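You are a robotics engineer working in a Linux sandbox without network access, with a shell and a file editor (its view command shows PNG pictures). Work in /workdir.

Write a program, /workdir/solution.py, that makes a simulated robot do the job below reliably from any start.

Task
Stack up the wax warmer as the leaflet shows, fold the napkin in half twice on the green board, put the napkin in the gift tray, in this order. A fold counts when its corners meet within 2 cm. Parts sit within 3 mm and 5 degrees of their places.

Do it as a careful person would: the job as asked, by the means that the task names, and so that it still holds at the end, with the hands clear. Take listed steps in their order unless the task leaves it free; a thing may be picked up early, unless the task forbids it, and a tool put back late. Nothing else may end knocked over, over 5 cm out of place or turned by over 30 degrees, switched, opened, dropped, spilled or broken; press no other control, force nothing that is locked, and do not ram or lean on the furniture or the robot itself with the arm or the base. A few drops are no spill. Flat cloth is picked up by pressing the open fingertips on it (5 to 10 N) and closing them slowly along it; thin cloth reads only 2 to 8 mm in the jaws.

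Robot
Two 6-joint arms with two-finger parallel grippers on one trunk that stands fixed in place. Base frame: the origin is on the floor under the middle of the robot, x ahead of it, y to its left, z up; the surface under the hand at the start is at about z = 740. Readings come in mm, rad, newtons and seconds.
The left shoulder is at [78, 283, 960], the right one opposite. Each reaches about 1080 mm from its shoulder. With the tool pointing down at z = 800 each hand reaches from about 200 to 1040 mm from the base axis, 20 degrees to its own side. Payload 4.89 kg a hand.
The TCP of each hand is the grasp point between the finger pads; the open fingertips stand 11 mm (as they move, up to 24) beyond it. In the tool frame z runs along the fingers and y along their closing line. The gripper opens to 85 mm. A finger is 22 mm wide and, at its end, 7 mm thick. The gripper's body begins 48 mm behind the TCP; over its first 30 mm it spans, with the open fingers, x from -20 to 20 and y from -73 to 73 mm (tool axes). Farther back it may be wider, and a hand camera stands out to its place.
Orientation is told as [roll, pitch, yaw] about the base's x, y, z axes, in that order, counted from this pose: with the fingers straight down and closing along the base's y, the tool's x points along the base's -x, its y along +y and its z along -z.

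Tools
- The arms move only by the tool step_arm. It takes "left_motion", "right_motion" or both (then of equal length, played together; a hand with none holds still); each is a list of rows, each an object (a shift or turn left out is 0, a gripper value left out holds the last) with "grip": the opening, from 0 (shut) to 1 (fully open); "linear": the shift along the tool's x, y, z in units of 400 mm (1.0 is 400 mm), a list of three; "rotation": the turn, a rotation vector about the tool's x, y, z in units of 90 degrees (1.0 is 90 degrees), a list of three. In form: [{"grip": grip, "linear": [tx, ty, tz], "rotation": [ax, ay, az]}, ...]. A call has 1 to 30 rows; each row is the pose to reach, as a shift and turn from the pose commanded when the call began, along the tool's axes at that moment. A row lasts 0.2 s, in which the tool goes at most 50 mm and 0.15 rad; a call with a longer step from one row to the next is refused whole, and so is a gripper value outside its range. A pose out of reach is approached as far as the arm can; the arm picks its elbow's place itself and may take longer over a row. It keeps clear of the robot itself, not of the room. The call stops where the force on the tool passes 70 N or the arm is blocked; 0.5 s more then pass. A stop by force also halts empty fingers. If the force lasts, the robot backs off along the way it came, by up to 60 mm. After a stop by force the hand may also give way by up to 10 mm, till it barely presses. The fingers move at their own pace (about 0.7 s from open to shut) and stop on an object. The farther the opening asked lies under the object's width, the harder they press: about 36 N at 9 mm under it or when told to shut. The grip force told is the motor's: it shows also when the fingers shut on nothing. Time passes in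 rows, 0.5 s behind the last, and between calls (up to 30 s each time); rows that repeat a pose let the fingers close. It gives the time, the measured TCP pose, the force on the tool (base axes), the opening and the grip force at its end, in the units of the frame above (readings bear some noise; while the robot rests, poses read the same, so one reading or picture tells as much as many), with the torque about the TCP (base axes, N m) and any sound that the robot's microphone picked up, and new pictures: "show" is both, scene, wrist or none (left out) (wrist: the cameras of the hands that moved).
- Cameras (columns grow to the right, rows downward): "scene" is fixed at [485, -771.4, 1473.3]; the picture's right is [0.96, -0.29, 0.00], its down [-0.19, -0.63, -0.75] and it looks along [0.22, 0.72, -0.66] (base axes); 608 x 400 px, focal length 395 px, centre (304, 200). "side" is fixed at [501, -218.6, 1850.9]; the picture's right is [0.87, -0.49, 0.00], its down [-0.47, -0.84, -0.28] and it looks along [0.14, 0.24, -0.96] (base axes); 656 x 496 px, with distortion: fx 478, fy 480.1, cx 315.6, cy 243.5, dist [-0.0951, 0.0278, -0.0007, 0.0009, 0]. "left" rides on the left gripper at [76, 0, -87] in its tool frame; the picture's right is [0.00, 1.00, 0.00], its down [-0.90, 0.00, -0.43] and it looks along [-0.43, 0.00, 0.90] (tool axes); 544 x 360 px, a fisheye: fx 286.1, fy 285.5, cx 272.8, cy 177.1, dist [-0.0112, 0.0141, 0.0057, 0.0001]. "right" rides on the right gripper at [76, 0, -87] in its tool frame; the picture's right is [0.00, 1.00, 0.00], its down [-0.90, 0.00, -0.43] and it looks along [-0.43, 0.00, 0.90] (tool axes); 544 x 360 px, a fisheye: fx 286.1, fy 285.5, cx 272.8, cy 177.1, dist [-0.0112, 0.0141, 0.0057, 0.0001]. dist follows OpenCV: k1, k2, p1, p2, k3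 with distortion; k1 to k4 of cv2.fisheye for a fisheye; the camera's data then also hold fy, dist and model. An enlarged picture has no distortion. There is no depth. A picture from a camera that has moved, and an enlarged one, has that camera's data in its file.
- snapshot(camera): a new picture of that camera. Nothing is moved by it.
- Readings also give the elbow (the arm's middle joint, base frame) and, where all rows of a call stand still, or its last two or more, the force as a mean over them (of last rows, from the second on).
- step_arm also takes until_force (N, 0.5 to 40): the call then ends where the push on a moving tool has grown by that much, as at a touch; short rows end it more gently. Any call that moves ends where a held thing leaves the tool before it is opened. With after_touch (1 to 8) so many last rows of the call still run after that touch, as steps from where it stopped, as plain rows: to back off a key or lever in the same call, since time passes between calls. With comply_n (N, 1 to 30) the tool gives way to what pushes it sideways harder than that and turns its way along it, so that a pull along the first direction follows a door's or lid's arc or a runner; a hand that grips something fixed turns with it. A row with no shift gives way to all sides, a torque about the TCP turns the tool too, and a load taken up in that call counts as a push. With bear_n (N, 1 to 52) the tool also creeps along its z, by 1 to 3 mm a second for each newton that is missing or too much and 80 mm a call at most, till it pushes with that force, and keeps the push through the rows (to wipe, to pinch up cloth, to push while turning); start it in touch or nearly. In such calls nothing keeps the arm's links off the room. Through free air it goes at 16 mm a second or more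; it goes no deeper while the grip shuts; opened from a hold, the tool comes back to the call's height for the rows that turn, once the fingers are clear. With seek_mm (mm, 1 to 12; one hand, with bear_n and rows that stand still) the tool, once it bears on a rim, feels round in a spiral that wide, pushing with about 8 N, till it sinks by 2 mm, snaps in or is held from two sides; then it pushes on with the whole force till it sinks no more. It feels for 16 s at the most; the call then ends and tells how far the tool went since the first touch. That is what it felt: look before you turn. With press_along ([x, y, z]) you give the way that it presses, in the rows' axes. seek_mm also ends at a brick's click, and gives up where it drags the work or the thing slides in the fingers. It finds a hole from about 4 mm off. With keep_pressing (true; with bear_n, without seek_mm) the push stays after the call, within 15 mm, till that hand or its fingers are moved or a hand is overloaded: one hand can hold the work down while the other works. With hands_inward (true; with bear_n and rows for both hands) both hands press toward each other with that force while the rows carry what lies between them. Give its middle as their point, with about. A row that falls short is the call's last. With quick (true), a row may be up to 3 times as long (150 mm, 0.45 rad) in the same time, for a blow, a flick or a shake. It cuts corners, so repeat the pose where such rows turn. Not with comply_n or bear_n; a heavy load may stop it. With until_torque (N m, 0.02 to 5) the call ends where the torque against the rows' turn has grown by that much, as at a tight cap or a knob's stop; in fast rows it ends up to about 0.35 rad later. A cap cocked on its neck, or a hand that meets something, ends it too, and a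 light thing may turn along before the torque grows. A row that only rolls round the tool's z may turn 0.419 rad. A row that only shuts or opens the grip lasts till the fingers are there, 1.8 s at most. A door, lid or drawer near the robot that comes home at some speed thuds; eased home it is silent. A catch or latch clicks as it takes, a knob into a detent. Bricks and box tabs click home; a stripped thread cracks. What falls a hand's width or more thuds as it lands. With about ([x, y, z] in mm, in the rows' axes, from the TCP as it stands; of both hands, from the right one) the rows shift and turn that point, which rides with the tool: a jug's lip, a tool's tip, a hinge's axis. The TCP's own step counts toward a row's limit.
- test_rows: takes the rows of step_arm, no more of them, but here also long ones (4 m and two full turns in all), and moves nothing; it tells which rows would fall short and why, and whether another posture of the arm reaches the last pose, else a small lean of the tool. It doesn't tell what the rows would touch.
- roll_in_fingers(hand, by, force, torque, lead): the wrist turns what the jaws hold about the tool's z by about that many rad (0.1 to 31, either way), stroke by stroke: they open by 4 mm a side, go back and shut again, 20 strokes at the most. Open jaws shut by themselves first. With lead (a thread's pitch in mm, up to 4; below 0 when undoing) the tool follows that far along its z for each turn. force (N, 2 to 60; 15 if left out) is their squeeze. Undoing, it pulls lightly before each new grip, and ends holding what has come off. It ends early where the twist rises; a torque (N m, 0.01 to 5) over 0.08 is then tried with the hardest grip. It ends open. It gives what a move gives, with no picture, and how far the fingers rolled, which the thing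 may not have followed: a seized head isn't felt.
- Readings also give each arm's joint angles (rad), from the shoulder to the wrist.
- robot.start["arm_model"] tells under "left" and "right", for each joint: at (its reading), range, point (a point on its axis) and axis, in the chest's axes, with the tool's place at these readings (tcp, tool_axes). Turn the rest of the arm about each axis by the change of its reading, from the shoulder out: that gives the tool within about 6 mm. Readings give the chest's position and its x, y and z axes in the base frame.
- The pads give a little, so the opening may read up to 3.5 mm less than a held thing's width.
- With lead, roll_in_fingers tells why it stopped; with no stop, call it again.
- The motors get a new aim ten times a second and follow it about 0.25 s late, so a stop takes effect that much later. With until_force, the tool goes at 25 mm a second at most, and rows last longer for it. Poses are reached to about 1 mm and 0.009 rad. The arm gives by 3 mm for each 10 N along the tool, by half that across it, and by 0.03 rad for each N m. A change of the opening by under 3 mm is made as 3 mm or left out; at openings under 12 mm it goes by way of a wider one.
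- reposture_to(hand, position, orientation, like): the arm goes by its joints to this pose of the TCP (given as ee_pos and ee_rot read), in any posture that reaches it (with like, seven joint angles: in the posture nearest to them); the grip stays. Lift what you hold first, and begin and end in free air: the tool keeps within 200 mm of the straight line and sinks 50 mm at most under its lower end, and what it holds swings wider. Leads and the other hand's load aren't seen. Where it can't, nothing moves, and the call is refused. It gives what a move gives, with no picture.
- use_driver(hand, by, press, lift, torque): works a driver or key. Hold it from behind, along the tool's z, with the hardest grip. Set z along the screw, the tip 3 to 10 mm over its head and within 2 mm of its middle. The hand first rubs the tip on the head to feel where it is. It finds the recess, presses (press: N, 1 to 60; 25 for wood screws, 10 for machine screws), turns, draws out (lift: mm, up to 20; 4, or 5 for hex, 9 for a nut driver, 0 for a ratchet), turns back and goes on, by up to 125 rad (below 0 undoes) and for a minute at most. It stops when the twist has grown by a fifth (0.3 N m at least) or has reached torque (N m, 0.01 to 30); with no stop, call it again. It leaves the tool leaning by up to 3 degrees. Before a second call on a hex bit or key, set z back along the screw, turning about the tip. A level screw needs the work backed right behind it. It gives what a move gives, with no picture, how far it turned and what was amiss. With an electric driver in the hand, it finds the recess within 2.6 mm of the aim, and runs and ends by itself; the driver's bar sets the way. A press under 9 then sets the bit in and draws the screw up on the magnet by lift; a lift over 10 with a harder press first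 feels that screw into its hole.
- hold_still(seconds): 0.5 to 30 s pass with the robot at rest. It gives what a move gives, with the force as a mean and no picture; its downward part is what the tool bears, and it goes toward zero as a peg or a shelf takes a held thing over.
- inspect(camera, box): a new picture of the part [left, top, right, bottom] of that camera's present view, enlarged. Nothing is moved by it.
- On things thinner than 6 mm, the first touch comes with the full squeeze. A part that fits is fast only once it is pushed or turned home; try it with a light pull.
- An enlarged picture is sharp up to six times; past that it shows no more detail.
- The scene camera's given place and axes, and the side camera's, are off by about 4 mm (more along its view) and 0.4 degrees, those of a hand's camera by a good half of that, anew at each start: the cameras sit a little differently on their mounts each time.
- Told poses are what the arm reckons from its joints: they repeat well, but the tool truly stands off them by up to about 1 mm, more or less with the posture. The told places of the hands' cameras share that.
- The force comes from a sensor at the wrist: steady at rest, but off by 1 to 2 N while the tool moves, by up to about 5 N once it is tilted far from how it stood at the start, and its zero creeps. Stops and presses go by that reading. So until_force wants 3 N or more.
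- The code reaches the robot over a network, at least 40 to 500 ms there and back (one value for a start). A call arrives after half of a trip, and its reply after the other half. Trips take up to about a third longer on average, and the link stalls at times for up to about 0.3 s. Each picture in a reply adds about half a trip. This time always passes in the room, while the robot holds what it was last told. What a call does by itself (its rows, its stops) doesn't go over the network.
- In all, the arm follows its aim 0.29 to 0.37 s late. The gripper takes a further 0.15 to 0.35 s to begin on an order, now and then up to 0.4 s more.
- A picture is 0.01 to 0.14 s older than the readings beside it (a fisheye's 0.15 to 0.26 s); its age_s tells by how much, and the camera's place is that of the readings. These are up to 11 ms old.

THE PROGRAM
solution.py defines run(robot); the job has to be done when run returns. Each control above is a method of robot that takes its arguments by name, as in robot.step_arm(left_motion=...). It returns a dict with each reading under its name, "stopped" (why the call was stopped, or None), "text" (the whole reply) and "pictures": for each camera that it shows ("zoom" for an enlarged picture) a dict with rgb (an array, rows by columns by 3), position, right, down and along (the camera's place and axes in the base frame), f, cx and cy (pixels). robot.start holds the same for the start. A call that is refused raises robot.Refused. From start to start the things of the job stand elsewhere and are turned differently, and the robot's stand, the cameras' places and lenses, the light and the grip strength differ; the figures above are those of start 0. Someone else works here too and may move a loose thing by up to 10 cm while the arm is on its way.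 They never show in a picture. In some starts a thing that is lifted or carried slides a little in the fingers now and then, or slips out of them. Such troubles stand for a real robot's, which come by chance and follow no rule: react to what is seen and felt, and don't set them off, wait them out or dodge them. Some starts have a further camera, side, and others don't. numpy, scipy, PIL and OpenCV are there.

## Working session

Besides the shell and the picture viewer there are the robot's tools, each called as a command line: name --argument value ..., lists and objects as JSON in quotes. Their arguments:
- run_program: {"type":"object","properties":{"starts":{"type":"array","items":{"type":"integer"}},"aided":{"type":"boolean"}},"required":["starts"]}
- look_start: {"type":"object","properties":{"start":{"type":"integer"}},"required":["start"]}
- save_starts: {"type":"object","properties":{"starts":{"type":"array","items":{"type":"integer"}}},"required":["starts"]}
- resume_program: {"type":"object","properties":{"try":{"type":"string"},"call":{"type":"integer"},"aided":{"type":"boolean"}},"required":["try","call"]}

Start 0 reads:
clock: 0.0
left_ee_pos: [697.3, 367.6, 1056.2]
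left_ee_rot: [0.0, 0.0, 0.0]
left_wrist_force: [0.0, 0.0, 0.0]
left_wrist_torque: [0.0, 0.0, 0.0]
left_finger_gap: 85.1
left_gripper_force: 0.0
left_joint angles: [-0.129, 0.332, 0.0, 1.403, 1.735, 1.571, -0.129]
left_elbow: [197.8, 430.9, 1362.0]
right_ee_pos: [554.0, -82.2, 1085.7]
right_ee_rot: [0.002, 0.0, -0.003]
right_wrist_force: [0.0, 0.0, 0.0]
right_wrist_torque: [0.0, 0.0, 0.0]
right_finger_gap: 85.1
right_gripper_force: 0.1
right_joint angles: [0.374, 0.222, 0.0, 1.468, 1.691, 1.569, 0.375]
right_elbow: [145.1, -379.1, 1375.1]
chest position: [0.1, 0.0, 959.9]
chest axes: [[1.0, -0.0002, 0.0], [0.0002, 1.0, 0.0], [0.0, 0.0, 1.0]]
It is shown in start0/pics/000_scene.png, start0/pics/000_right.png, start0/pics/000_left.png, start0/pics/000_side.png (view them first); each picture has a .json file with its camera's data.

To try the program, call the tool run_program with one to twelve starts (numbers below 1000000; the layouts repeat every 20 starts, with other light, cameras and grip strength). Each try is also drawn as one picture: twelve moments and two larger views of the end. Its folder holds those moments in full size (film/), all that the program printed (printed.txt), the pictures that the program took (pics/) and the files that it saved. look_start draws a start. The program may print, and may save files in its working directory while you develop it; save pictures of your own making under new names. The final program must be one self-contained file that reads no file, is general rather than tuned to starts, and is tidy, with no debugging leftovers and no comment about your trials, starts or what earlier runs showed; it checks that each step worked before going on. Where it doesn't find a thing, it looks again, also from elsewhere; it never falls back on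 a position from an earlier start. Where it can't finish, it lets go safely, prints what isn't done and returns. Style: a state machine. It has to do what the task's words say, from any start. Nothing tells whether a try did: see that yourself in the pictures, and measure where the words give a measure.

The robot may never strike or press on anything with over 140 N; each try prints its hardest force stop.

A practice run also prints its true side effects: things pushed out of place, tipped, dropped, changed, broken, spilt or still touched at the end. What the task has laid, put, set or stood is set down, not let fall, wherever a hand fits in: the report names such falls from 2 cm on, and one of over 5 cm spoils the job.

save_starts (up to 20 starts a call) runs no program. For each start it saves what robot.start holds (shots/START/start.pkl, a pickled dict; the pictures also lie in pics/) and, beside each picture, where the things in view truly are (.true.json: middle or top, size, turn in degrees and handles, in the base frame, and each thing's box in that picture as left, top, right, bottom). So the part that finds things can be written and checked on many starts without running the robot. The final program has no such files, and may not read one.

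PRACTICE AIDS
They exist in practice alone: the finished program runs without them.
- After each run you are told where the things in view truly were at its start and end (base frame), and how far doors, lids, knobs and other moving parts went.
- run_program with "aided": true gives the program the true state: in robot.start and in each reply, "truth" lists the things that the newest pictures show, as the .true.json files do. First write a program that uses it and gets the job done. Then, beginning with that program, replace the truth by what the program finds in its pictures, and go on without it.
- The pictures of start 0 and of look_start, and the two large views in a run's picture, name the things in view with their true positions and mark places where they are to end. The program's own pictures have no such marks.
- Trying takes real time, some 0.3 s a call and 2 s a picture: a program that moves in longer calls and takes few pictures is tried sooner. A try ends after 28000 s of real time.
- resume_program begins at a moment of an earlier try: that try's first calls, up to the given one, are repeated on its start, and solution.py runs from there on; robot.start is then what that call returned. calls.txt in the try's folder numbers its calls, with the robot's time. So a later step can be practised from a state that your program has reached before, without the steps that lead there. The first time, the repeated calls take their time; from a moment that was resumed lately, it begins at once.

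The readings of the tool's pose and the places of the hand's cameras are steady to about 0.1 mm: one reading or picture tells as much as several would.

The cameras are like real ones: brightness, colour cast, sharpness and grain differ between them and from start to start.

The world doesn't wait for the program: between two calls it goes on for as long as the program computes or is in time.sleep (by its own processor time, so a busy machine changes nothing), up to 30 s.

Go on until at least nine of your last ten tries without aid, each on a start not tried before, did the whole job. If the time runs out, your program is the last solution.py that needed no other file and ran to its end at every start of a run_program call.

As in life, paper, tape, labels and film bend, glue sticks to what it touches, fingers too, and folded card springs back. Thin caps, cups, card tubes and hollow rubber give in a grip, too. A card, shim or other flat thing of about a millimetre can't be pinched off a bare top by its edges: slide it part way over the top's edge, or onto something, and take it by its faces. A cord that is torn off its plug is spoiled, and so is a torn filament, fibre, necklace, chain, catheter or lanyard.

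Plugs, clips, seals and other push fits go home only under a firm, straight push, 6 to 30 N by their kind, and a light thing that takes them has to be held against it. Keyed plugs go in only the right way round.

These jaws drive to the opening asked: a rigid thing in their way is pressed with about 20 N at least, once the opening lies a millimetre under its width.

```bash
cd /workdir; ls -laR . | head -60; nproc; free -g; python3 -c "import cv2, numpy, scipy; print(cv2.__version__, numpy.__version__, scipy.__version__)"
```

```text
.:
total 16
drwxr-xr-x  4 agent agent 4096 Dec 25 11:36 .
drwxr-xr-x 22 root  root  4096 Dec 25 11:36 ..
drwxr-xr-x  2 agent agent 4096 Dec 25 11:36 pics
drwxr-xr-x  3 agent agent 4096 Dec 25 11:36 start0

./pics:
total 8
drwxr-xr-x 2 agent agent 4096 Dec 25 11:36 .
drwxr-xr-x 4 agent agent 4096 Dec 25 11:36 ..

./start0:
total 12
drwxr-xr-x 3 agent agent 4096 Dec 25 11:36 .
drwxr-xr-x 4 agent agent 4096 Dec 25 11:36 ..
drwxr-xr-x 2 agent agent 4096 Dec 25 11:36 pics

./start0/pics:
total 1264
drwxr-xr-x 2 agent agent   4096 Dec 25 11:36 .
drwxr-xr-x 3 agent agent   4096 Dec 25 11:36 ..
-rw-r--r-- 1 agent agent    268 Jan  1  1970 000_left.json
-rw-r--r-- 1 agent agent 249349 Jan  1  1970 000_left.png
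-rw-r--r-- 1 agent agent    267 Jan  1  1970 000_right.json
-rw-r--r-- 1 agent agent 227540 Jan  1  1970 000_right.png
-rw-r--r-- 1 agent agent    197 Jan  1  1970 000_scene.json
-rw-r--r-- 1 agent agent 318493 Jan  1  1970 000_scene.png
-rw-r--r-- 1 agent agent    275 Jan  1  1970 000_side.json
-rw-r--r-- 1 agent agent 467787 Jan  1  1970 000_side.png
2
               total        used        free      shared  buff/cache   available
Mem:               3           0           3           0           0           3
Swap:              0           0           0
4.12.0 2.3.5 1.16.1
```

View /workdir/start0/pics/000_scene.png

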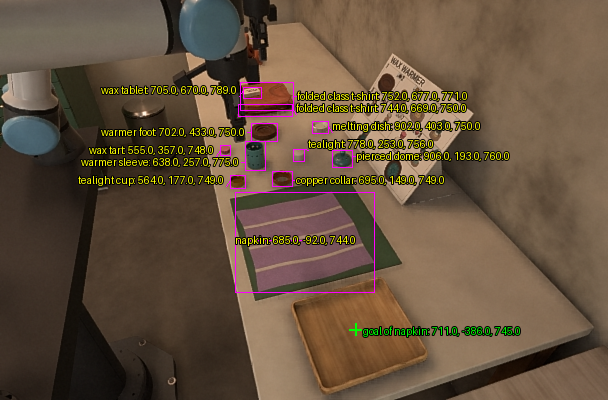

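View /workdir/start0/pics/000_side.png

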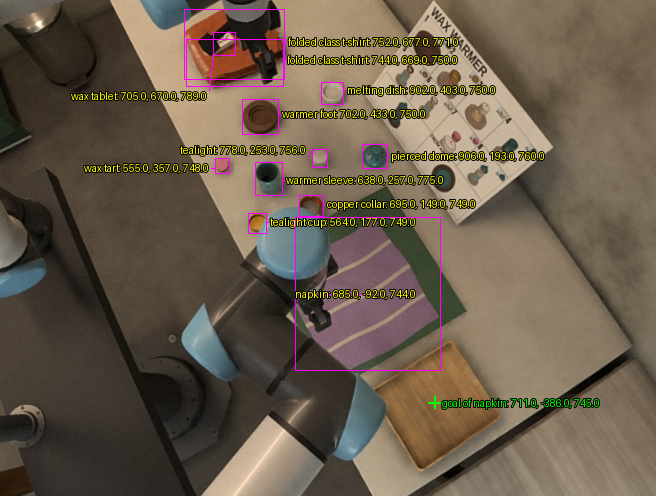

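View /workdir/start0/pics/000_left.png

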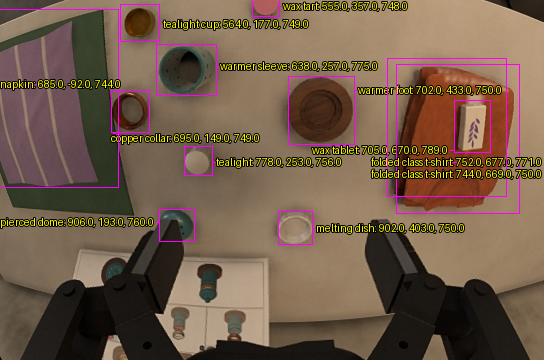

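View /workdir/start0/pics/000_right.png

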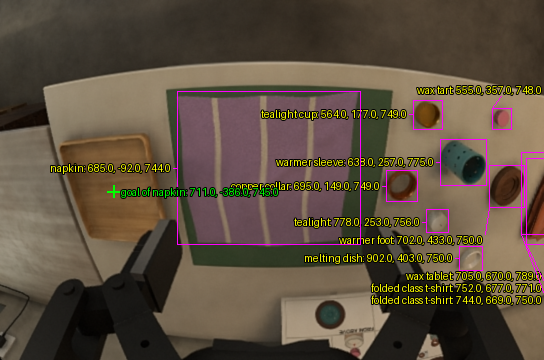

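save_starts --starts '[0,1,2,3,4,5,6,7,8,9,10,11,12,13,14,15,16,17,18,19]'

```text
shots/0: start.pkl, pics/000_scene.true.json, pics/000_right.true.json, pics/000_left.true.json, pics/000_side.true.json
shots/1: start.pkl, pics/000_scene.true.json, pics/000_right.true.json, pics/000_left.true.json, pics/000_side.true.json
shots/2: start.pkl, pics/000_scene.true.json, pics/000_right.true.json, pics/000_left.true.json, pics/000_side.true.json
shots/3: start.pkl, pics/000_scene.true.json, pics/000_right.true.json, pics/000_left.true.json, pics/000_side.true.json
shots/4: start.pkl, pics/000_scene.true.json, pics/000_right.true.json, pics/000_left.true.json, pics/000_side.true.json
shots/5: start.pkl, pics/000_scene.true.json, pics/000_right.true.json, pics/000_left.true.json, pics/000_side.true.json
shots/6: start.pkl, pics/000_scene.true.json, pics/000_right.true.json, pics/000_left.true.json, pics/000_side.true.json
shots/7: start.pkl, pics/000_scene.true.json, pics/000_right.true.json, pics/000_left.true.json, pics/000_side.true.json
shots/8: start.pkl, pics/000_scene.true.json, pics/000_right.true.json, pics/000_left.true.json, pics/000_side.true.json
shots/9: start.pkl, pics/000_scene.true.json, pics/000_right.true.json, pics/000_left.true.json, pics/000_side.true.json
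shots/10: start.pkl, pics/000_scene.true.json, pics/000_right.true.json, pics/000_left.true.json, pics/000_side.true.json
shots/11: start.pkl, pics/000_scene.true.json, pics/000_right.true.json, pics/000_left.true.json, pics/000_side.true.json
shots/12: start.pkl, pics/000_scene.true.json, pics/000_right.true.json, pics/000_left.true.json, pics/000_side.true.json
shots/13: start.pkl, pics/000_scene.true.json, pics/000_right.true.json, pics/000_left.true.json, pics/000_side.true.json
shots/14: start.pkl, pics/000_scene.true.json, pics/000_right.true.json, pics/000_left.true.json, pics/000_side.true.json
shots/15: start.pkl, pics/000_scene.true.json, pics/000_right.true.json, pics/000_left.true.json, pics/000_side.true.json
shots/16: start.pkl, pics/000_scene.true.json, pics/000_right.true.json, pics/000_left.true.json, pics/000_side.true.json
shots/17: start.pkl, pics/000_scene.true.json, pics/000_right.true.json, pics/000_left.true.json, pics/000_side.true.json
shots/18: start.pkl, pics/000_scene.true.json, pics/000_right.true.json, pics/000_left.true.json, pics/000_side.true.json
shots/19: start.pkl, pics/000_scene.true.json, pics/000_right.true.json, pics/000_left.true.json, pics/000_side.true.json
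```

```bash
cd /workdir; cat start0/pics/*.json; ls -R shots | head -40; ls pics | head
```

```text
{"position": [622.0, 366.0, 1142.5], "right": [-0.0002, 1.0, 0.0009], "down": [0.902, -0.0002, 0.4318], "along": [0.4318, 0.0009, -0.902], "f": 286.1, "cx": 272.8, "cy": 177.1, "fy": 285.5, "dist": [-0.0112, 0.0141, 0.0057, 0.0001], "model": "fisheye", "age_s": 0.195}{"position": [478.5, -81.7, 1172.7], "right": [0.0026, 1.0, 0.0025], "down": [0.9022, -0.0035, 0.4313], "along": [0.4313, 0.001, -0.9022], "f": 286.1, "cx": 272.8, "cy": 177.1, "fy": 285.5, "dist": [-0.0112, 0.0141, 0.0057, 0.0001], "model": "fisheye", "age_s": 0.18}{"position": [485.0, -771.4, 1473.3], "right": [0.9577, -0.2878, 0.0], "down": [-0.1889, -0.6286, -0.7544], "along": [0.2171, 0.7225, -0.6564], "f": 394.7, "cx": 304.0, "cy": 200.0, "age_s": 0.034}{"position": [501.0, -218.6, 1850.9], "right": [0.8724, -0.4887, 0.0], "down": [-0.4691, -0.8373, -0.2809], "along": [0.1373, 0.245, -0.9597], "f": 478.0, "cx": 315.6, "cy": 243.5, "fy": 480.1, "dist": [-0.0951, 0.0278, -0.0007, 0.0009, 0], "model": "radial", "age_s": 0.031}shots:
0
1
10
11
12
13
14
15
16
17
18
19
2
3
4
5
6
7
8
9

shots/0:
pics
start.pkl

shots/0/pics:
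000_left.json
000_left.png
000_left.true.json
000_right.json
000_right.png
000_right.true.json
000_scene.json
000_scene.png
000_scene.true.json
000_side.json
000_side.png
000_side.true.json
```

```bash
cd /workdir; cat shots/0/pics/000_scene.true.json; echo; python3 -c "
import pickle
d=pickle.load(open('shots/0/start.pkl','rb'))
for k,v in d.items():
    if k=='pictures':
        for c,p in v.items(): print(c,{a:(b if a!='rgb' else b.shape) for a,b in p.items()})
    else: print(k,repr(v))
"
```

```text
{"time_s": 0.0, "things": [{"name": "warmer foot", "centre": [702.0, 433.0, 750.0], "size": [92.0, 92.0, 20.0], "yaw": 111.0, "tilt": 0, "foot_top_z": [740.0, 760.0], "box": [251, 123, 277, 141]}, {"name": "tealight cup", "centre": [564.0, 177.0, 749.0], "size": [43.0, 43.0, 18.0], "yaw": 138.0, "tilt": 0, "foot_top_z": [740.0, 758.0], "box": [230, 175, 245, 188]}, {"name": "tealight", "centre": [778.0, 253.0, 756.0], "size": [38.0, 38.0, 33.0], "yaw": -109.0, "tilt": 0, "foot_top_z": [740.0, 773.0], "box": [293, 149, 304, 161]}, {"name": "warmer sleeve", "centre": [638.0, 257.0, 775.0], "size": [58.0, 58.0, 70.0], "yaw": 92.0, "tilt": 0, "foot_top_z": [740.0, 810.0], "box": [245, 141, 265, 170]}, {"name": "copper collar", "centre": [695.0, 149.0, 749.0], "size": [58.0, 58.0, 19.0], "yaw": 168.0, "tilt": 0, "foot_top_z": [740.0, 759.0], "box": [272, 171, 292, 186]}, {"name": "melting dish", "centre": [902.0, 403.0, 750.0], "size": [58.0, 58.0, 20.0], "yaw": 56.0, "tilt": 0, "foot_top_z": [740.0, 760.0], "box": [312, 121, 328, 133]}, {"name": "wax tart", "centre": [555.0, 357.0, 748.0], "size": [34.0, 34.0, 16.0], "yaw": -51.0, "tilt": 0, "foot_top_z": [740.0, 756.0], "box": [220, 145, 230, 155]}, {"name": "pierced dome", "centre": [906.0, 193.0, 760.0], "size": [64.0,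 64.0, 41.0], "yaw": -110.0, "tilt": 0, "foot_top_z": [740.0, 781.0], "box": [332, 150, 352, 167]}, {"name": "napkin", "centre": [685.0, -92.0, 744.0], "corners": [[826.0, -229.0, 745.0], [819.0, 52.0, 745.0], [536.0, 50.0, 745.0], [542.0, -231.0, 745.0]], "top_z": 746.0, "own_corners": [[536.0, 50.0, 745.0], [542.0, -231.0, 745.0], [826.0, -229.0, 745.0], [819.0, 52.0, 745.0]], "lies_open": 1.0, "box": [235, 192, 374, 292]}, {"name": "green board", "top": [710.0, -70.0, 744.0], "size": [356.0, 356.0], "yaw": -90.0}, {"name": "gift tray", "top": [711.0, -386.0, 745.0], "size": [190.0, 210.0], "yaw": -88.0}, {"name": "wax tablet", "centre": [705.0, 670.0, 789.0], "size": [42.0, 70.0, 16.0], "yaw": -82.0, "tilt": 0, "foot_top_z": [781.0, 797.0], "box": [243, 87, 261, 98]}, {"name": "folded class t-shirt", "centre": [752.0, 677.0, 771.0], "size": [215.0, 244.0, 21.0], "yaw": -89.0, "tilt": 0, "foot_top_z": [759.0, 783.0], "box": [240, 82, 293, 110]}, {"name": "folded class t-shirt", "centre": [744.0, 669.0, 750.0], "size": [215.0, 244.0, 21.0], "yaw": -91.0, "tilt": 0, "foot_top_z": [738.0, 762.0], "box": [238, 104, 292, 116]}]}
stopped None
text 'clock: 0.0\nleft_ee_pos: [697.3, 367.6, 1056.2]\nleft_ee_rot: [0.0, 0.0, 0.0]\nleft_wrist_force: [0.0, 0.0, 0.0]\nleft_wrist_torque: [0.0, 0.0, 0.0]\nleft_finger_gap: 85.1\nleft_gripper_force: 0.0\nleft_joint angles: [-0.129, 0.332, 0.0, 1.403, 1.735, 1.571, -0.129]\nleft_elbow: [197.8, 430.9, 1362.0]\nright_ee_pos: [554.0, -82.2, 1085.7]\nright_ee_rot: [0.002, 0.0, -0.003]\nright_wrist_force: [0.0, 0.0, 0.0]\nright_wrist_torque: [0.0, 0.0, 0.0]\nright_finger_gap: 85.1\nright_gripper_force: 0.1\nright_joint angles: [0.374, 0.222, 0.0, 1.468, 1.691, 1.569, 0.375]\nright_elbow: [145.1, -379.1, 1375.1]\nchest position: [0.1, 0.0, 959.9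]\nchest axes: [[1.0, -0.0002, 0.0], [0.0002, 1.0, 0.0], [0.0, 0.0, 1.0]]'
clock 0.0
left_ee_pos [697.3, 367.6, 1056.2]
left_ee_rot [0.0, 0.0, 0.0]
left_wrist_force [0.0, 0.0, 0.0]
left_wrist_torque [0.0, 0.0, 0.0]
left_finger_gap 85.1
left_gripper_force 0.0
left_joint angles [-0.129, 0.332, 0.0, 1.403, 1.735, 1.571, -0.129]
left_elbow [197.8, 430.9, 1362.0]
right_ee_pos [554.0, -82.2, 1085.7]
right_ee_rot [0.002, 0.0, -0.003]
right_wrist_force [0.0, 0.0, 0.0]
right_wrist_torque [0.0, 0.0, 0.0]
right_finger_gap 85.1
right_gripper_force 0.1
right_joint angles [0.374, 0.222, 0.0, 1.468, 1.691, 1.569, 0.375]
right_elbow [145.1, -379.1, 1375.1]
chest position [0.1, 0.0, 959.9]
chest axes [[1.0, -0.0002, 0.0], [0.0002, 1.0, 0.0], [0.0, 0.0, 1.0]]
scene {'position': array([ 485. , -771.4, 1473.3]), 'right': array([ 0.9577, -0.2878,  0.    ]), 'down': array([-0.1889, -0.6286, -0.7544]), 'along': array([ 0.2171,  0.7225, -0.6564]), 'f': 394.7, 'cx': 304.0, 'cy': 200.0, 'age_s': 0.034, 'rgb': (400, 608, 3)}
right {'position': array([ 478.5,  -81.7, 1172.7]), 'right': array([0.0026, 1.    , 0.0025]), 'down': array([ 0.9022, -0.0035,  0.4313]), 'along': array([ 0.4313,  0.001 , -0.9022]), 'f': 286.1, 'cx': 272.8, 'cy': 177.1, 'fy': 285.5, 'dist': array([-0.0112,  0.0141,  0.0057,  0.0001]), 'model': 'fisheye', 'age_s': 0.18, 'rgb': (360, 544, 3)}
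left {'position': array([ 622. ,  366. , 1142.5]), 'right': array([-2.e-04,  1.e+00,  9.e-04]), 'down': array([ 9.020e-01, -2.000e-04,  4.318e-01]), 'along': array([ 4.318e-01,  9.000e-04, -9.020e-01]), 'f': 286.1, 'cx': 272.8, 'cy': 177.1, 'fy': 285.5, 'dist': array([-0.0112,  0.0141,  0.0057,  0.0001]), 'model': 'fisheye', 'age_s': 0.195, 'rgb': (360, 544, 3)}
side {'position': array([ 501. , -218.6, 1850.9]), 'right': array([ 0.8724, -0.4887,  0.    ]), 'down': array([-0.4691, -0.8373, -0.2809]), 'along': array([ 0.1373,  0.245 , -0.9597]), 'f': 478.0, 'cx': 315.6, 'cy': 243.5, 'fy': 480.1, 'dist': array([-0.0951,  0.0278, -0.0007,  0.0009,  0.    ]), 'model': 'radial', 'age_s': 0.031, 'rgb': (496, 656, 3)}
arm_model {'left': {'at': [-0.12933, 0.33091, 0.0, 1.40307, 1.73468, 1.5708, -0.12881], 'range': [[-2.96706, 2.96706], [-1.65806, 1.95477], [0.0, 0.0], [0.03491, 2.86234], [-1.15192, 4.76475], [-2.96706, 2.96706], [-3.05433, 3.05433]], 'point': [[60.0, 420.0, 0.0], [77.8, 283.2, 0.0], [77.8, 283.2, 0.0], [197.8, 430.9, 401.9], [581.4, 480.7, 338.3], [597.8, 354.8, 338.3], [697.0, 367.7, 238.4]], 'axis': [[0.0, 0.0, -1.0], [-0.1289, 0.9917, 0.0], [0.0, 0.0, 0.0], [-0.1289, 0.9917, 0.0], [0.1289, -0.9917, 0.0], [0.9917, 0.1289, 0.0009], [-0.0009, -0.0002, 1.0]], 'slides': [False, False, False, False, False, False, False], 'tcp': [697.1, 367.7, 96.3], 'tool_axes': [[-1.0, -0.0004, -0.0009], [-0.0004, 1.0, 0.0002], [0.0009, 0.0002, -1.0]]}, 'right': {'at': [0.37333, 0.22218, 0.0, 1.46869, 1.69192, 1.56923, 0.37577], 'range': [[-2.96706, 2.96706], [-1.65806, 1.95477], [0.0, 0.0], [0.03491, 2.86234], [-1.15192, 4.76475], [-2.96706, 2.96706], [-3.05433, 3.05433]], 'point': [[60.0, -420.0, 0.0], [9.7, -291.5, 0.0], [9.7, -291.5, 0.0], [144.7, -379.3, 414.5], [507.1, -237.4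, 367.6], [460.7, -119.1, 367.6], [553.9, -82.5, 267.7]], 'axis': [[0.0, 0.0, 1.0], [-0.3647, 0.9311, 0.0], [0.0, 0.0, 0.0], [-0.3647, 0.9311, 0.0], [0.3647, -0.9311, 0.0], [-0.9311, -0.3647, -0.001], [0.0003, 0.0019, -1.0]], 'slides': [False, False, False, False, False, False, False], 'tcp': [553.9, -82.2, 125.6], 'tool_axes': [[-1.0, 0.0025, -0.0003], [0.0025, 1.0, 0.0019], [0.0003, 0.0019, -1.0]]}}
```

```bash
cd /workdir; mkdir -p view; python3 -c "
import cv2, numpy as np
for g in range(5):
    ims=[]
    for s in range(g*4,g*4+4):
        im=cv2.imread(f'shots/{s}/pics/000_scene.png'); 
        c=np.zeros((520,800,3),np.uint8); 
        k=min(800/im.shape[1],520/im.shape[0]); r=cv2.resize(im,None,fx=k,fy=k,interpolation=cv2.INTER_CUBIC); c[:r.shape[0],:r.shape[1]]=r[:520,:800]
        cv2.putText(c,str(s),(5,25),0,1,(0,255,255),2); ims.append(c)
    cv2.imwrite(f'view/scene{g}.png',np.vstack([np.hstack(ims[:2]),np.hstack(ims[2:])]))
"
```

```text
(no output)
```

View /workdir/view/scene0.png

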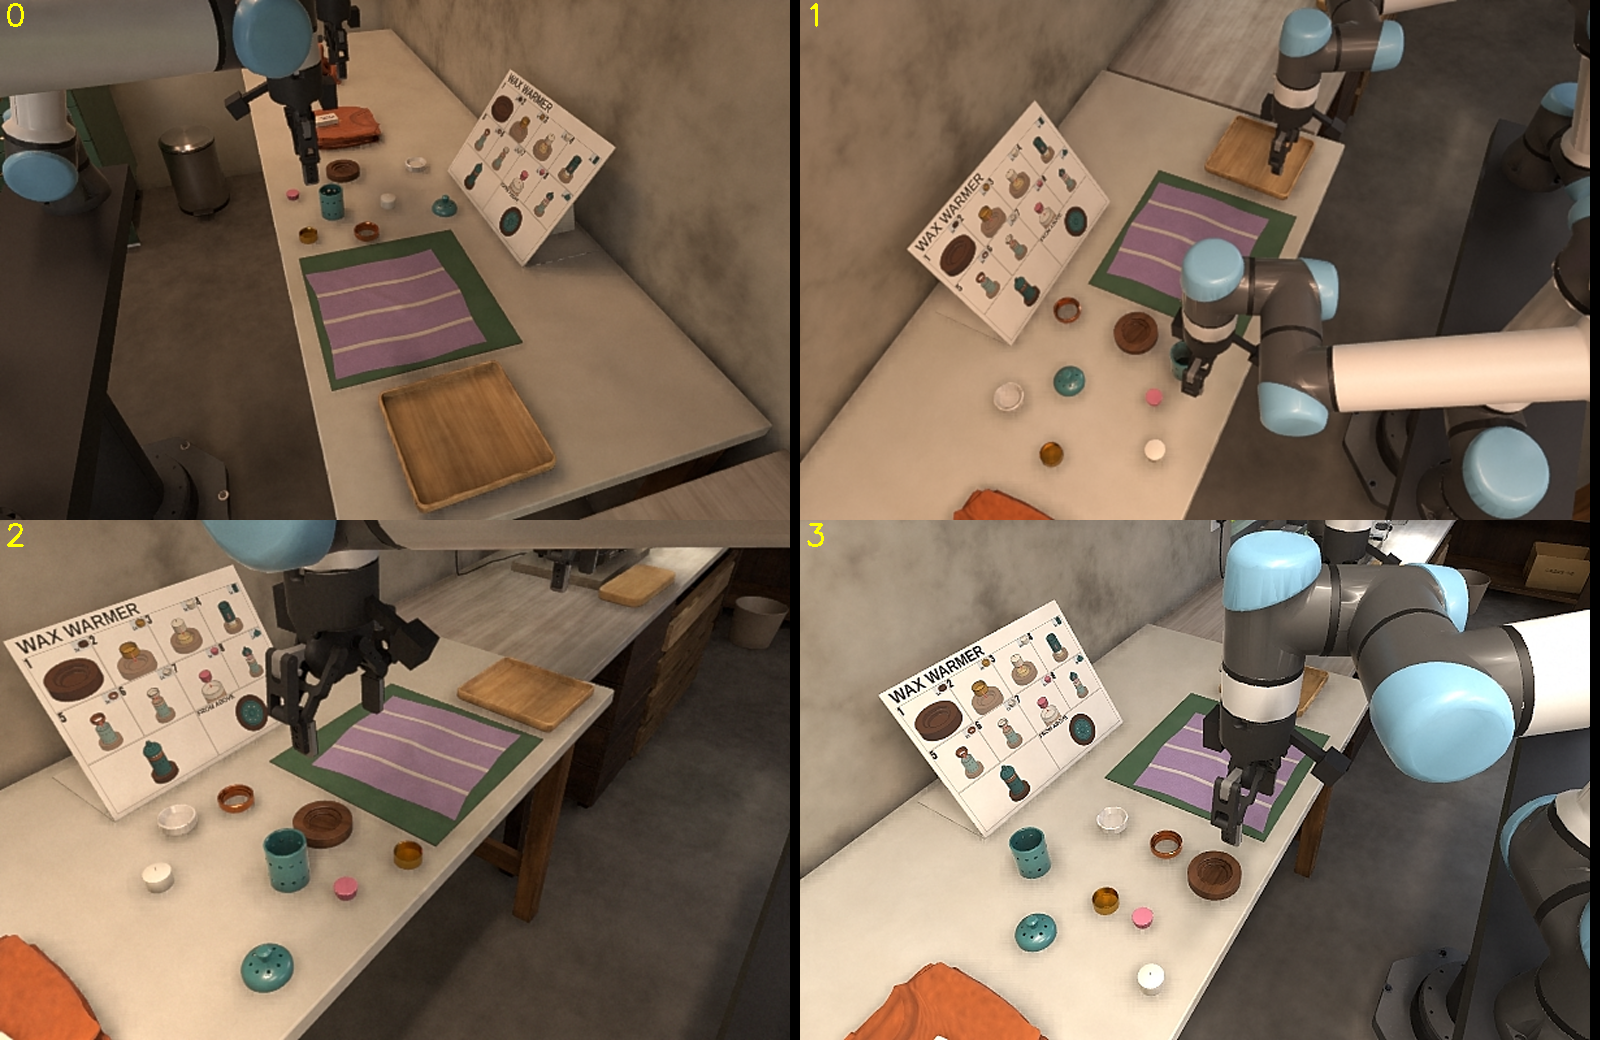

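View /workdir/view/scene1.png

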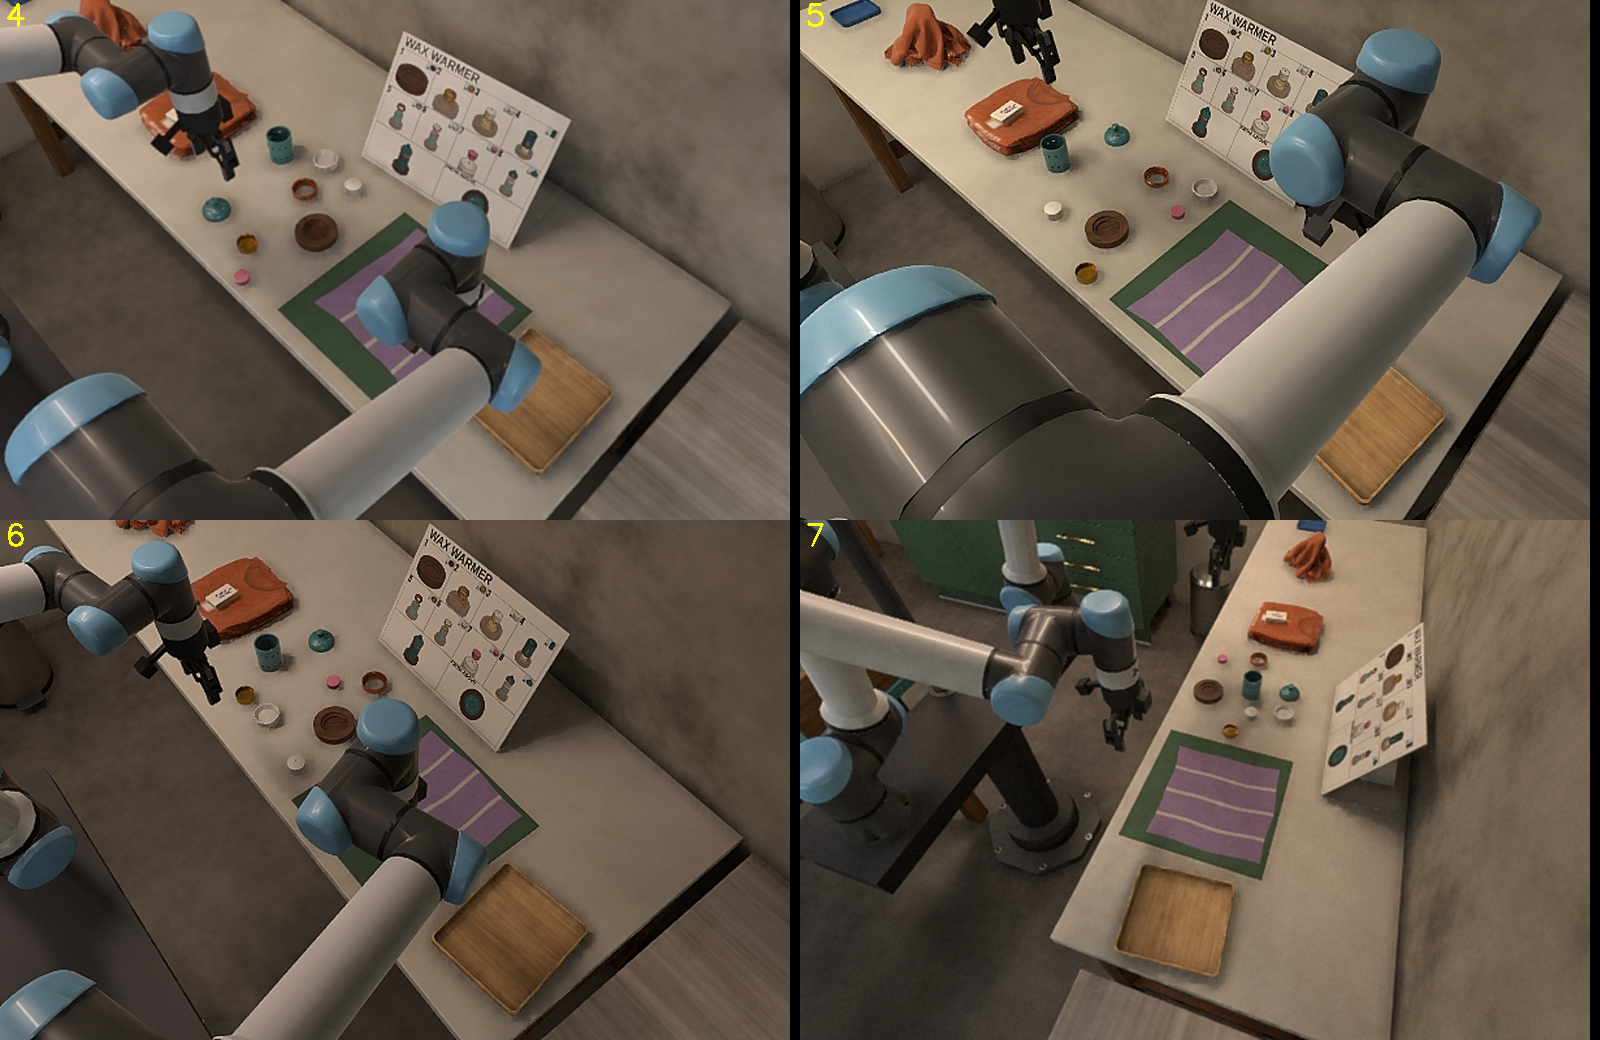

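```bash
cd /workdir; cat > tr.py <<'E'
import json,glob,pickle
def truth(s):
    out={}
    for f in sorted(glob.glob(f'/workdir/shots/{s}/pics/*.true.json')):
        for t in json.load(open(f))['things']:
            out.setdefault(t['name'],t)
    return out
def start(s): return pickle.load(open(f'/workdir/shots/{s}/start.pkl','rb'))
E
python3 -c "
from tr import *
for s in range(20):
    T=truth(s); d=start(s)
    print('--',s,d['left_ee_pos'],d['right_ee_pos'],list(d['pictures']),[p['rgb'].shape[:2] for p in d['pictures'].values()], d['chest position'])
    print('   ','; '.join(f\"{k} {[int(x) for x in t.get('centre',t.get('top'))]} {[int(x) for x in t.get('size',[])]}\" for k,t in T.items()))
"
```

```text
-- 0 [697.3, 367.6, 1056.2] [554.0, -82.2, 1085.7] ['scene', 'right', 'left', 'side'] [(400, 608), (360, 544), (360, 544), (496, 656)] [0.1, 0.0, 959.9]
    warmer foot [702, 433, 750] [92, 92, 20]; tealight cup [564, 177, 749] [43, 43, 18]; tealight [778, 253, 756] [38, 38, 33]; warmer sleeve [638, 257, 775] [58, 58, 70]; copper collar [695, 149, 749] [58, 58, 19]; melting dish [902, 403, 750] [58, 58, 20]; wax tart [555, 357, 748] [34, 34, 16]; pierced dome [906, 193, 760] [64, 64, 41]; napkin [685, -92, 744] []; green board [710, -70, 744] [356, 356]; gift tray [711, -386, 745] [190, 210]; wax tablet [705, 670, 789] [42, 70, 16]; folded class t-shirt [752, 677, 771] [215, 244, 21]
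-- 1 [525.0, 451.3, 1027.5] [560.5, -2.7, 1045.5] ['scene', 'right', 'left', 'side'] [(400, 608), (360, 544), (360, 544), (496, 656)] [0.1, 0.1, 960.1]
    warmer foot [736, 329, 750] [92, 92, 20]; tealight cup [767, 620, 749] [43, 43, 18]; tealight [591, 537, 756] [38, 38, 33]; warmer sleeve [611, 356, 775] [58, 58, 70]; copper collar [894, 340, 749] [58, 58, 19]; melting dish [899, 557, 750] [58, 58, 20]; wax tart [640, 441, 748] [34, 34, 16]; pierced dome [812, 477, 760] [64, 64, 41]; napkin [730, 75, 744] []; green board [710, 80, 744] [356, 356]; gift tray [674, -235, 745] [190, 210]
-- 2 [559.2, 320.7, 1076.5] [541.2, -147.3, 1089.4] ['scene', 'right', 'left', 'side'] [(400, 608), (360, 544), (360, 544), (496, 656)] [-0.2, -0.0, 960.0]
    warmer foot [743, 181, 750] [92, 92, 20]; tealight cup [598, 156, 749] [43, 43, 18]; tealight [848, 404, 756] [38, 38, 33]; warmer sleeve [710, 287, 775] [58, 58, 70]; copper collar [896, 222, 749] [58, 58, 19]; melting dish [928, 312, 750] [58, 58, 20]; wax tart [628, 260, 748] [34, 34, 16]; pierced dome [624, 411, 760] [64, 64, 41]; napkin [749, -82, 744] []; green board [760, -70, 744] [356, 356]; gift tray [684, -377, 745] [190, 210]
-- 3 [474.7, 485.5, 1051.9] [558.2, -47.1, 1054.3] ['scene', 'right', 'left', 'side'] [(400, 608), (360, 544), (360, 544), (496, 656)] [-0.2, -0.2, 960.0]
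    warmer foot [571, 376, 750] [92, 92, 20]; tealight cup [702, 510, 749] [43, 43, 18]; tealight [561, 591, 756] [38, 38, 33]; warmer sleeve [860, 506, 775] [58, 58, 70]; copper collar [678, 359, 749] [58, 58, 19]; melting dish [797, 358, 750] [58, 58, 20]; wax tart [631, 508, 748] [34, 34, 16]; pierced dome [765, 609, 760] [64, 64, 41]; napkin [693, 104, 744] []; green board [710, 80, 744] [356, 356]; gift tray [722, -231, 745] [190, 210]
-- 4 [573.2, 291.7, 999.5] [608.5, -260.8, 985.4] ['scene', 'right', 'left', 'side'] [(400, 608), (360, 544), (360, 544), (496, 656)] [-0.2, 0.1, 960.2]
    warmer foot [710, 198, 750] [92, 92, 20]; tealight cup [586, 279, 749] [43, 43, 18]; tealight [853, 237, 756] [38, 38, 33]; warmer sleeve [808, 434, 775] [58, 58, 70]; copper collar [771, 308, 749] [58, 58, 19]; melting dish [863, 341, 750] [58, 58, 20]; wax tart [526, 217, 748] [34, 34, 16]; pierced dome [598, 404, 760] [64, 64, 41]; napkin [735, -79, 744] []; green board [710, -70, 744] [356, 356]; gift tray [743, -371, 745] [190, 210]
-- 5 [616.4, 360.4, 1056.3] [641.5, -292.0, 1068.9] ['scene', 'right', 'left', 'side'] [(400, 608), (360, 544), (360, 544), (496, 656)] [0.1, -0.0, 960.0]
    warmer foot [593, 191, 750] [92, 92, 20]; tealight cup [488, 136, 749] [43, 43, 18]; tealight [547, 314, 756] [38, 38, 33]; warmer sleeve [652, 431, 775] [58, 58, 70]; copper collar [773, 224, 749] [58, 58, 19]; melting dish [819, 115, 750] [58, 58, 20]; wax tart [730, 115, 748] [34, 34, 16]; pierced dome [810, 401, 760] [64, 64, 41]; napkin [630, -131, 744] []; green board [660, -120, 744] [356, 356]; gift tray [609, -428, 745] [190, 210]; wax tablet [655, 620, 789] [42, 70, 16]; folded class t-shirt [702, 627, 771] [215, 244, 21]
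-- 6 [480.2, 376.0, 993.4] [549.6, -109.7, 1031.5] ['scene', 'right', 'left', 'side'] [(400, 608), (360, 544), (360, 544), (496, 656)] [0.0, 0.1, 959.9]
    warmer foot [709, 308, 750] [92, 92, 20]; tealight cup [599, 502, 749] [43, 43, 18]; tealight [584, 269, 756] [38, 38, 33]; warmer sleeve [700, 556, 775] [58, 58, 70]; copper collar [850, 349, 749] [58, 58, 19]; melting dish [605, 421, 750] [58, 58, 20]; wax tart [778, 411, 748] [34, 34, 16]; pierced dome [831, 536, 760] [64, 64, 41]; napkin [736, 24, 744] []; green board [710, 30, 744] [356, 356]; gift tray [684, -283, 745] [190, 210]
-- 7 [633.5, 369.2, 1077.8] [590.1, -129.0, 996.0] ['scene', 'right', 'left', 'side'] [(400, 608), (360, 544), (360, 544), (496, 656)] [0.1, 0.2, 960.2]
    warmer foot [636, 286, 750] [92, 92, 20]; tealight cup [746, 153, 749] [43, 43, 18]; tealight [785, 236, 756] [38, 38, 33]; warmer sleeve [760, 330, 775] [58, 58, 70]; copper collar [746, 481, 749] [58, 58, 19]; melting dish [876, 267, 750] [58, 58, 20]; wax tart [632, 447, 748] [34, 34, 16]; pierced dome [875, 364, 760] [64, 64, 41]; napkin [780, -79, 744] []; green board [760, -70, 744] [356, 356]; gift tray [787, -393, 745] [190, 210]; wax tablet [755, 670, 789] [42, 70, 16]
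-- 8 [559.1, 454.8, 981.0] [560.0, -23.2, 1034.8] ['scene', 'right', 'left', 'side'] [(400, 608), (360, 544), (360, 544), (496, 656)] [-0.1, 0.1, 960.2]
    warmer foot [685, 350, 750] [92, 92, 20]; tealight cup [679, 475, 749] [43, 43, 18]; tealight [918, 488, 756] [38, 38, 33]; warmer sleeve [579, 553, 775] [58, 58, 70]; copper collar [809, 359, 749] [58, 58, 19]; melting dish [906, 330, 750] [58, 58, 20]; wax tart [562, 473, 748] [34, 34, 16]; pierced dome [768, 543, 760] [64, 64, 41]; napkin [699, 84, 744] []; green board [710, 80, 744] [356, 356]; gift tray [734, -233, 745] [190, 210]; wax tablet [705, 820, 789] [42, 70, 16]
-- 9 [504.1, 378.4, 1030.0] [548.6, -116.2, 1065.7] ['scene', 'right', 'left', 'side'] [(400, 608), (360, 544), (360, 544), (496, 656)] [-0.1, 0.1, 960.1]
    warmer foot [758, 332, 750] [92, 92, 20]; tealight cup [597, 308, 749] [43, 43, 18]; tealight [688, 456, 756] [38, 38, 33]; warmer sleeve [624, 563, 775] [58, 58, 70]; copper collar [879, 326, 749] [58, 58, 19]; melting dish [921, 452, 750] [58, 58, 20]; wax tart [628, 374, 748] [34, 34, 16]; pierced dome [803, 498, 760] [64, 64, 41]; napkin [762, 63, 744] []; green board [760, 80, 744] [356, 356]; gift tray [696, -245, 745] [190, 210]
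-- 10 [609.0, 475.5, 1008.7] [590.0, -105.1, 1005.7] ['scene', 'right', 'left', 'side'] [(400, 608), (360, 544), (360, 544), (496, 656)] [-0.1, 0.0, 959.9]
    warmer foot [633, 242, 750] [92, 92, 20]; tealight cup [524, 439, 749] [43, 43, 18]; tealight [470, 275, 756] [38, 38, 33]; warmer sleeve [775, 291, 775] [58, 58, 70]; copper collar [683, 357, 749] [58, 58, 19]; melting dish [802, 190, 750] [58, 58, 20]; wax tart [647, 528, 748] [34, 34, 16]; pierced dome [782, 395, 760] [64, 64, 41]; napkin [598, -9, 744] []; green board [610, -20, 744] [356, 356]; gift tray [586, -322, 745] [190, 210]; wax tablet [605, 720, 789] [42, 70, 16]; folded class t-shirt [652, 727, 771] [215, 244, 21]
-- 11 [576.7, 370.0, 980.7] [549.3, -112.2, 1019.4] ['scene', 'right', 'left', 'side'] [(400, 608), (360, 544), (360, 544), (496, 656)] [0.0, 0.0, 960.1]
    warmer foot [735, 266, 750] [92, 92, 20]; tealight cup [675, 430, 749] [43, 43, 18]; tealight [937, 512, 756] [38, 38, 33]; warmer sleeve [665, 515, 775] [58, 58, 70]; copper collar [874, 277, 749] [58, 58, 19]; melting dish [787, 411, 750] [58, 58, 20]; wax tart [609, 394, 748] [34, 34, 16]; pierced dome [900, 426, 760] [64, 64, 41]; napkin [732, 6, 744] []; green board [760, 30, 744] [356, 356]; gift tray [743, -293, 745] [190, 210]
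-- 12 [513.7, 352.4, 1019.8] [558.8, -46.9, 1023.9] ['scene', 'right', 'left', 'side'] [(400, 608), (360, 544), (360, 544), (496, 656)] [-0.1, -0.0, 960.0]
    warmer foot [753, 316, 750] [92, 92, 20]; tealight cup [577, 472, 749] [43, 43, 18]; tealight [592, 550, 756] [38, 38, 33]; warmer sleeve [672, 428, 775] [58, 58, 70]; copper collar [880, 329, 749] [58, 58, 19]; melting dish [677, 591, 750] [58, 58, 20]; wax tart [750, 411, 748] [34, 34, 16]; pierced dome [873, 442, 760] [64, 64, 41]; napkin [704, 66, 744] []; green board [710, 80, 744] [356, 356]; gift tray [772, -232, 745] [190, 210]
-- 13 [644.6, 434.5, 1030.4] [549.5, -109.2, 1066.3] ['scene', 'right', 'left', 'side'] [(400, 608), (360, 544), (360, 544), (496, 656)] [-0.1, 0.1, 959.9]
    warmer foot [763, 259, 750] [92, 92, 20]; tealight cup [645, 275, 749] [43, 43, 18]; tealight [970, 331, 756] [38, 38, 33]; warmer sleeve [681, 406, 775] [58, 58, 70]; copper collar [864, 216, 749] [58, 58, 19]; melting dish [862, 313, 750] [58, 58, 20]; wax tart [861, 447, 748] [34, 34, 16]; pierced dome [955, 425, 760] [64, 64, 41]; napkin [736, -41, 744] []; green board [760, -20, 744] [356, 356]; gift tray [707, -343, 745] [190, 210]; wax tablet [755, 720, 789] [42, 70, 16]; folded class t-shirt [802, 727, 771] [215, 244, 21]
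-- 14 [542.6, 257.5, 1024.7] [672.0, -236.7, 1023.2] ['scene', 'right', 'left', 'side'] [(400, 608), (360, 544), (360, 544), (496, 656)] [0.1, 0.1, 960.2]
    warmer foot [737, 162, 750] [92, 92, 20]; tealight cup [613, 452, 749] [43, 43, 18]; tealight [766, 309, 756] [38, 38, 33]; warmer sleeve [699, 422, 775] [58, 58, 70]; copper collar [596, 174, 749] [58, 58, 19]; melting dish [835, 428, 750] [58, 58, 20]; wax tart [662, 325, 748] [34, 34, 16]; pierced dome [852, 287, 760] [64, 64, 41]; napkin [694, -66, 744] []; green board [710, -70, 744] [356, 356]; gift tray [761, -380, 745] [190, 210]
-- 15 [617.1, 443.6, 1065.9] [553.1, -89.8, 1045.3] ['scene', 'right', 'left', 'side'] [(400, 608), (360, 544), (360, 544), (496, 656)] [0.0, -0.1, 959.9]
    warmer foot [762, 337, 750] [92, 92, 20]; tealight cup [757, 457, 749] [43, 43, 18]; tealight [641, 515, 756] [38, 38, 33]; warmer sleeve [583, 337, 775] [58, 58, 70]; copper collar [877, 292, 749] [58, 58, 19]; melting dish [615, 250, 750] [58, 58, 20]; wax tart [644, 441, 748] [34, 34, 16]; pierced dome [841, 555, 760] [64, 64, 41]; napkin [764, 6, 744] []; green board [760, 30, 744] [356, 356]; gift tray [770, -272, 745] [190, 210]; wax tablet [755, 770, 789] [42, 70, 16]
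-- 16 [597.2, 410.1, 1049.5] [549.0, -113.8, 1028.9] ['scene', 'right', 'left', 'side'] [(400, 608), (360, 544), (360, 544), (496, 656)] [-0.2, -0.0, 959.9]
    warmer foot [668, 347, 750] [92, 92, 20]; tealight cup [579, 318, 749] [43, 43, 18]; tealight [921, 334, 756] [38, 38, 33]; warmer sleeve [734, 468, 775] [58, 58, 70]; copper collar [832, 344, 749] [58, 58, 19]; melting dish [836, 455, 750] [58, 58, 20]; wax tart [626, 496, 748] [34, 34, 16]; pierced dome [692, 604, 760] [64, 64, 41]; napkin [702, 68, 744] []; green board [710, 80, 744] [356, 356]; gift tray [674, -230, 745] [190, 210]
-- 17 [600.4, 301.8, 1059.6] [539.9, -150.9, 994.2] ['scene', 'right', 'left', 'side'] [(400, 608), (360, 544), (360, 544), (496, 656)] [0.2, -0.1, 960.0]
    warmer foot [834, 193, 750] [92, 92, 20]; tealight cup [598, 283, 749] [43, 43, 18]; tealight [724, 201, 756] [38, 38, 33]; warmer sleeve [611, 173, 775] [58, 58, 70]; copper collar [962, 352, 749] [58, 58, 19]; melting dish [794, 298, 750] [58, 58, 20]; wax tart [789, 382, 748] [34, 34, 16]; pierced dome [702, 450, 760] [64, 64, 41]; napkin [769, -88, 744] []; green board [760, -70, 744] [356, 356]; gift tray [686, -404, 745] [190, 210]
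-- 18 [660.6, 297.8, 1052.8] [651.6, -303.2, 1050.5] ['scene', 'right', 'left', 'side'] [(400, 608), (360, 544), (360, 544), (496, 656)] [-0.0, -0.0, 960.0]
    warmer foot [787, 152, 750] [92, 92, 20]; tealight cup [673, 221, 749] [43, 43, 18]; tealight [641, 112, 756] [38, 38, 33]; warmer sleeve [771, 295, 775] [58, 58, 70]; copper collar [903, 151, 749] [58, 58, 19]; melting dish [876, 260, 750] [58, 58, 20]; wax tart [644, 378, 748] [34, 34, 16]; pierced dome [782, 400, 760] [64, 64, 41]; napkin [784, -141, 744] []; green board [760, -120, 744] [356, 356]; gift tray [781, -430, 745] [190, 210]; wax tablet [755, 620, 789] [42, 70, 16]
-- 19 [507.8, 327.0, 1009.4] [548.5, -116.5, 982.2] ['scene', 'right', 'left', 'side'] [(400, 608), (360, 544), (360, 544), (496, 656)] [-0.0, -0.2, 960.0]
    warmer foot [678, 244, 750] [92, 92, 20]; tealight cup [758, 384, 749] [43, 43, 18]; tealight [642, 420, 756] [38, 38, 33]; warmer sleeve [525, 310, 775] [58, 58, 70]; copper collar [652, 350, 749] [58, 58, 19]; melting dish [550, 488, 750] [58, 58, 20]; wax tart [482, 412, 748] [34, 34, 16]; pierced dome [738, 520, 760] [64, 64, 41]; napkin [655, -36, 744] []; green board [660, -20, 744] [356, 356]; gift tray [655, -344, 745] [190, 210]
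```

```bash
cd /workdir; cat > base.py <<'E'
import numpy as np, cv2, math, pickle, json
from scipy.spatial.transform import Rotation as Rot
R0=np.diag([-1.,1.,-1.])
def rmat(rpy): return Rot.from_euler('xyz',rpy).as_matrix()@R0
def ori(yaw=0,pitch=0,roll=0): return rmat(np.radians([roll,pitch,yaw]))
class H:
    def __init__(s,robot):
        s.r=robot; s.last=robot.start; s.rd=dict(robot.start)
    def pose(s,h): return np.array(s.rd[h+'_ee_pos'],float), rmat(s.rd[h+'_ee_rot'])
    def upd(s,o):
        s.last=o; s.rd.update(o); return o
    def rows(s,h,p,R=None,grip=None,step=40.,rstep=0.13,n=None):
        p0,Rc=s.pose(h)
        if R is None: R=Rc
        d=Rc.T@(np.array(p,float)-p0); rv=Rot.from_matrix(Rc.T@R).as_rotvec()
        if n is None: n=max(1,int(math.ceil(max(np.linalg.norm(d)/step,np.linalg.norm(rv)/rstep))))
        rows=[]
        for i in range(1,n+1):
            r={'linear':list(d*i/n/400),'rotation':list(rv*i/n/(math.pi/2))}
            if grip is not None: r['grip']=grip
            rows.append(r)
        return rows
    def move(s,h,p,R=None,grip=None,step=40.,rstep=0.13,n=None,hold=0,**kw):
        rows=s.rows(h,p,R,grip,step,rstep,n)
        if len(rows)>30:
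            s.upd(s.r.step_arm(**{h+'_motion':rows[:25]})); return s.move(h,p,R,grip,step,rstep,None,hold,**kw)
        rows+= [rows[-1]]*hold
        o=s.upd(s.r.step_arm(**{h+'_motion':rows},**kw))
        if o['stopped']: print('stopped',o['stopped'])
        return o
E
cat > solution.py <<'E'
import sys; sys.path.insert(0,'/workdir')
exec(open('/workdir/base.py').read())
def run(robot):
    g=H(robot)
    T={t['name']:t for t in robot.start['truth']}
    print(robot.start['truth'])
    # leaflet
    o=g.move('left',[760,150,1050],ori(0,-25),show='wrist')
    print(o['text'])
    robot.inspect('left',[130,20,410,260])
    o=g.move('left',[850,150,1000],ori(0,-15),show='wrist')
    robot.inspect('left',[130,0,270,130]);robot.inspect('left',[270,0,410,130])
    robot.inspect('left',[130,110,270,240]);robot.inspect('left',[270,110,410,240])
    for n in ['warmer foot','tealight cup','tealight','warmer sleeve','copper collar','melting dish','wax tart','pierced dome']:
        c=np.array(T[n]['centre'])
        o=g.move('left',[c[0]+10,c[1],850],ori(0,0),show='wrist')
        robot.inspect('left',[272-80,177-80,272+80,177+80])
    print(o['text'])
E
```

```text
(no output)
```

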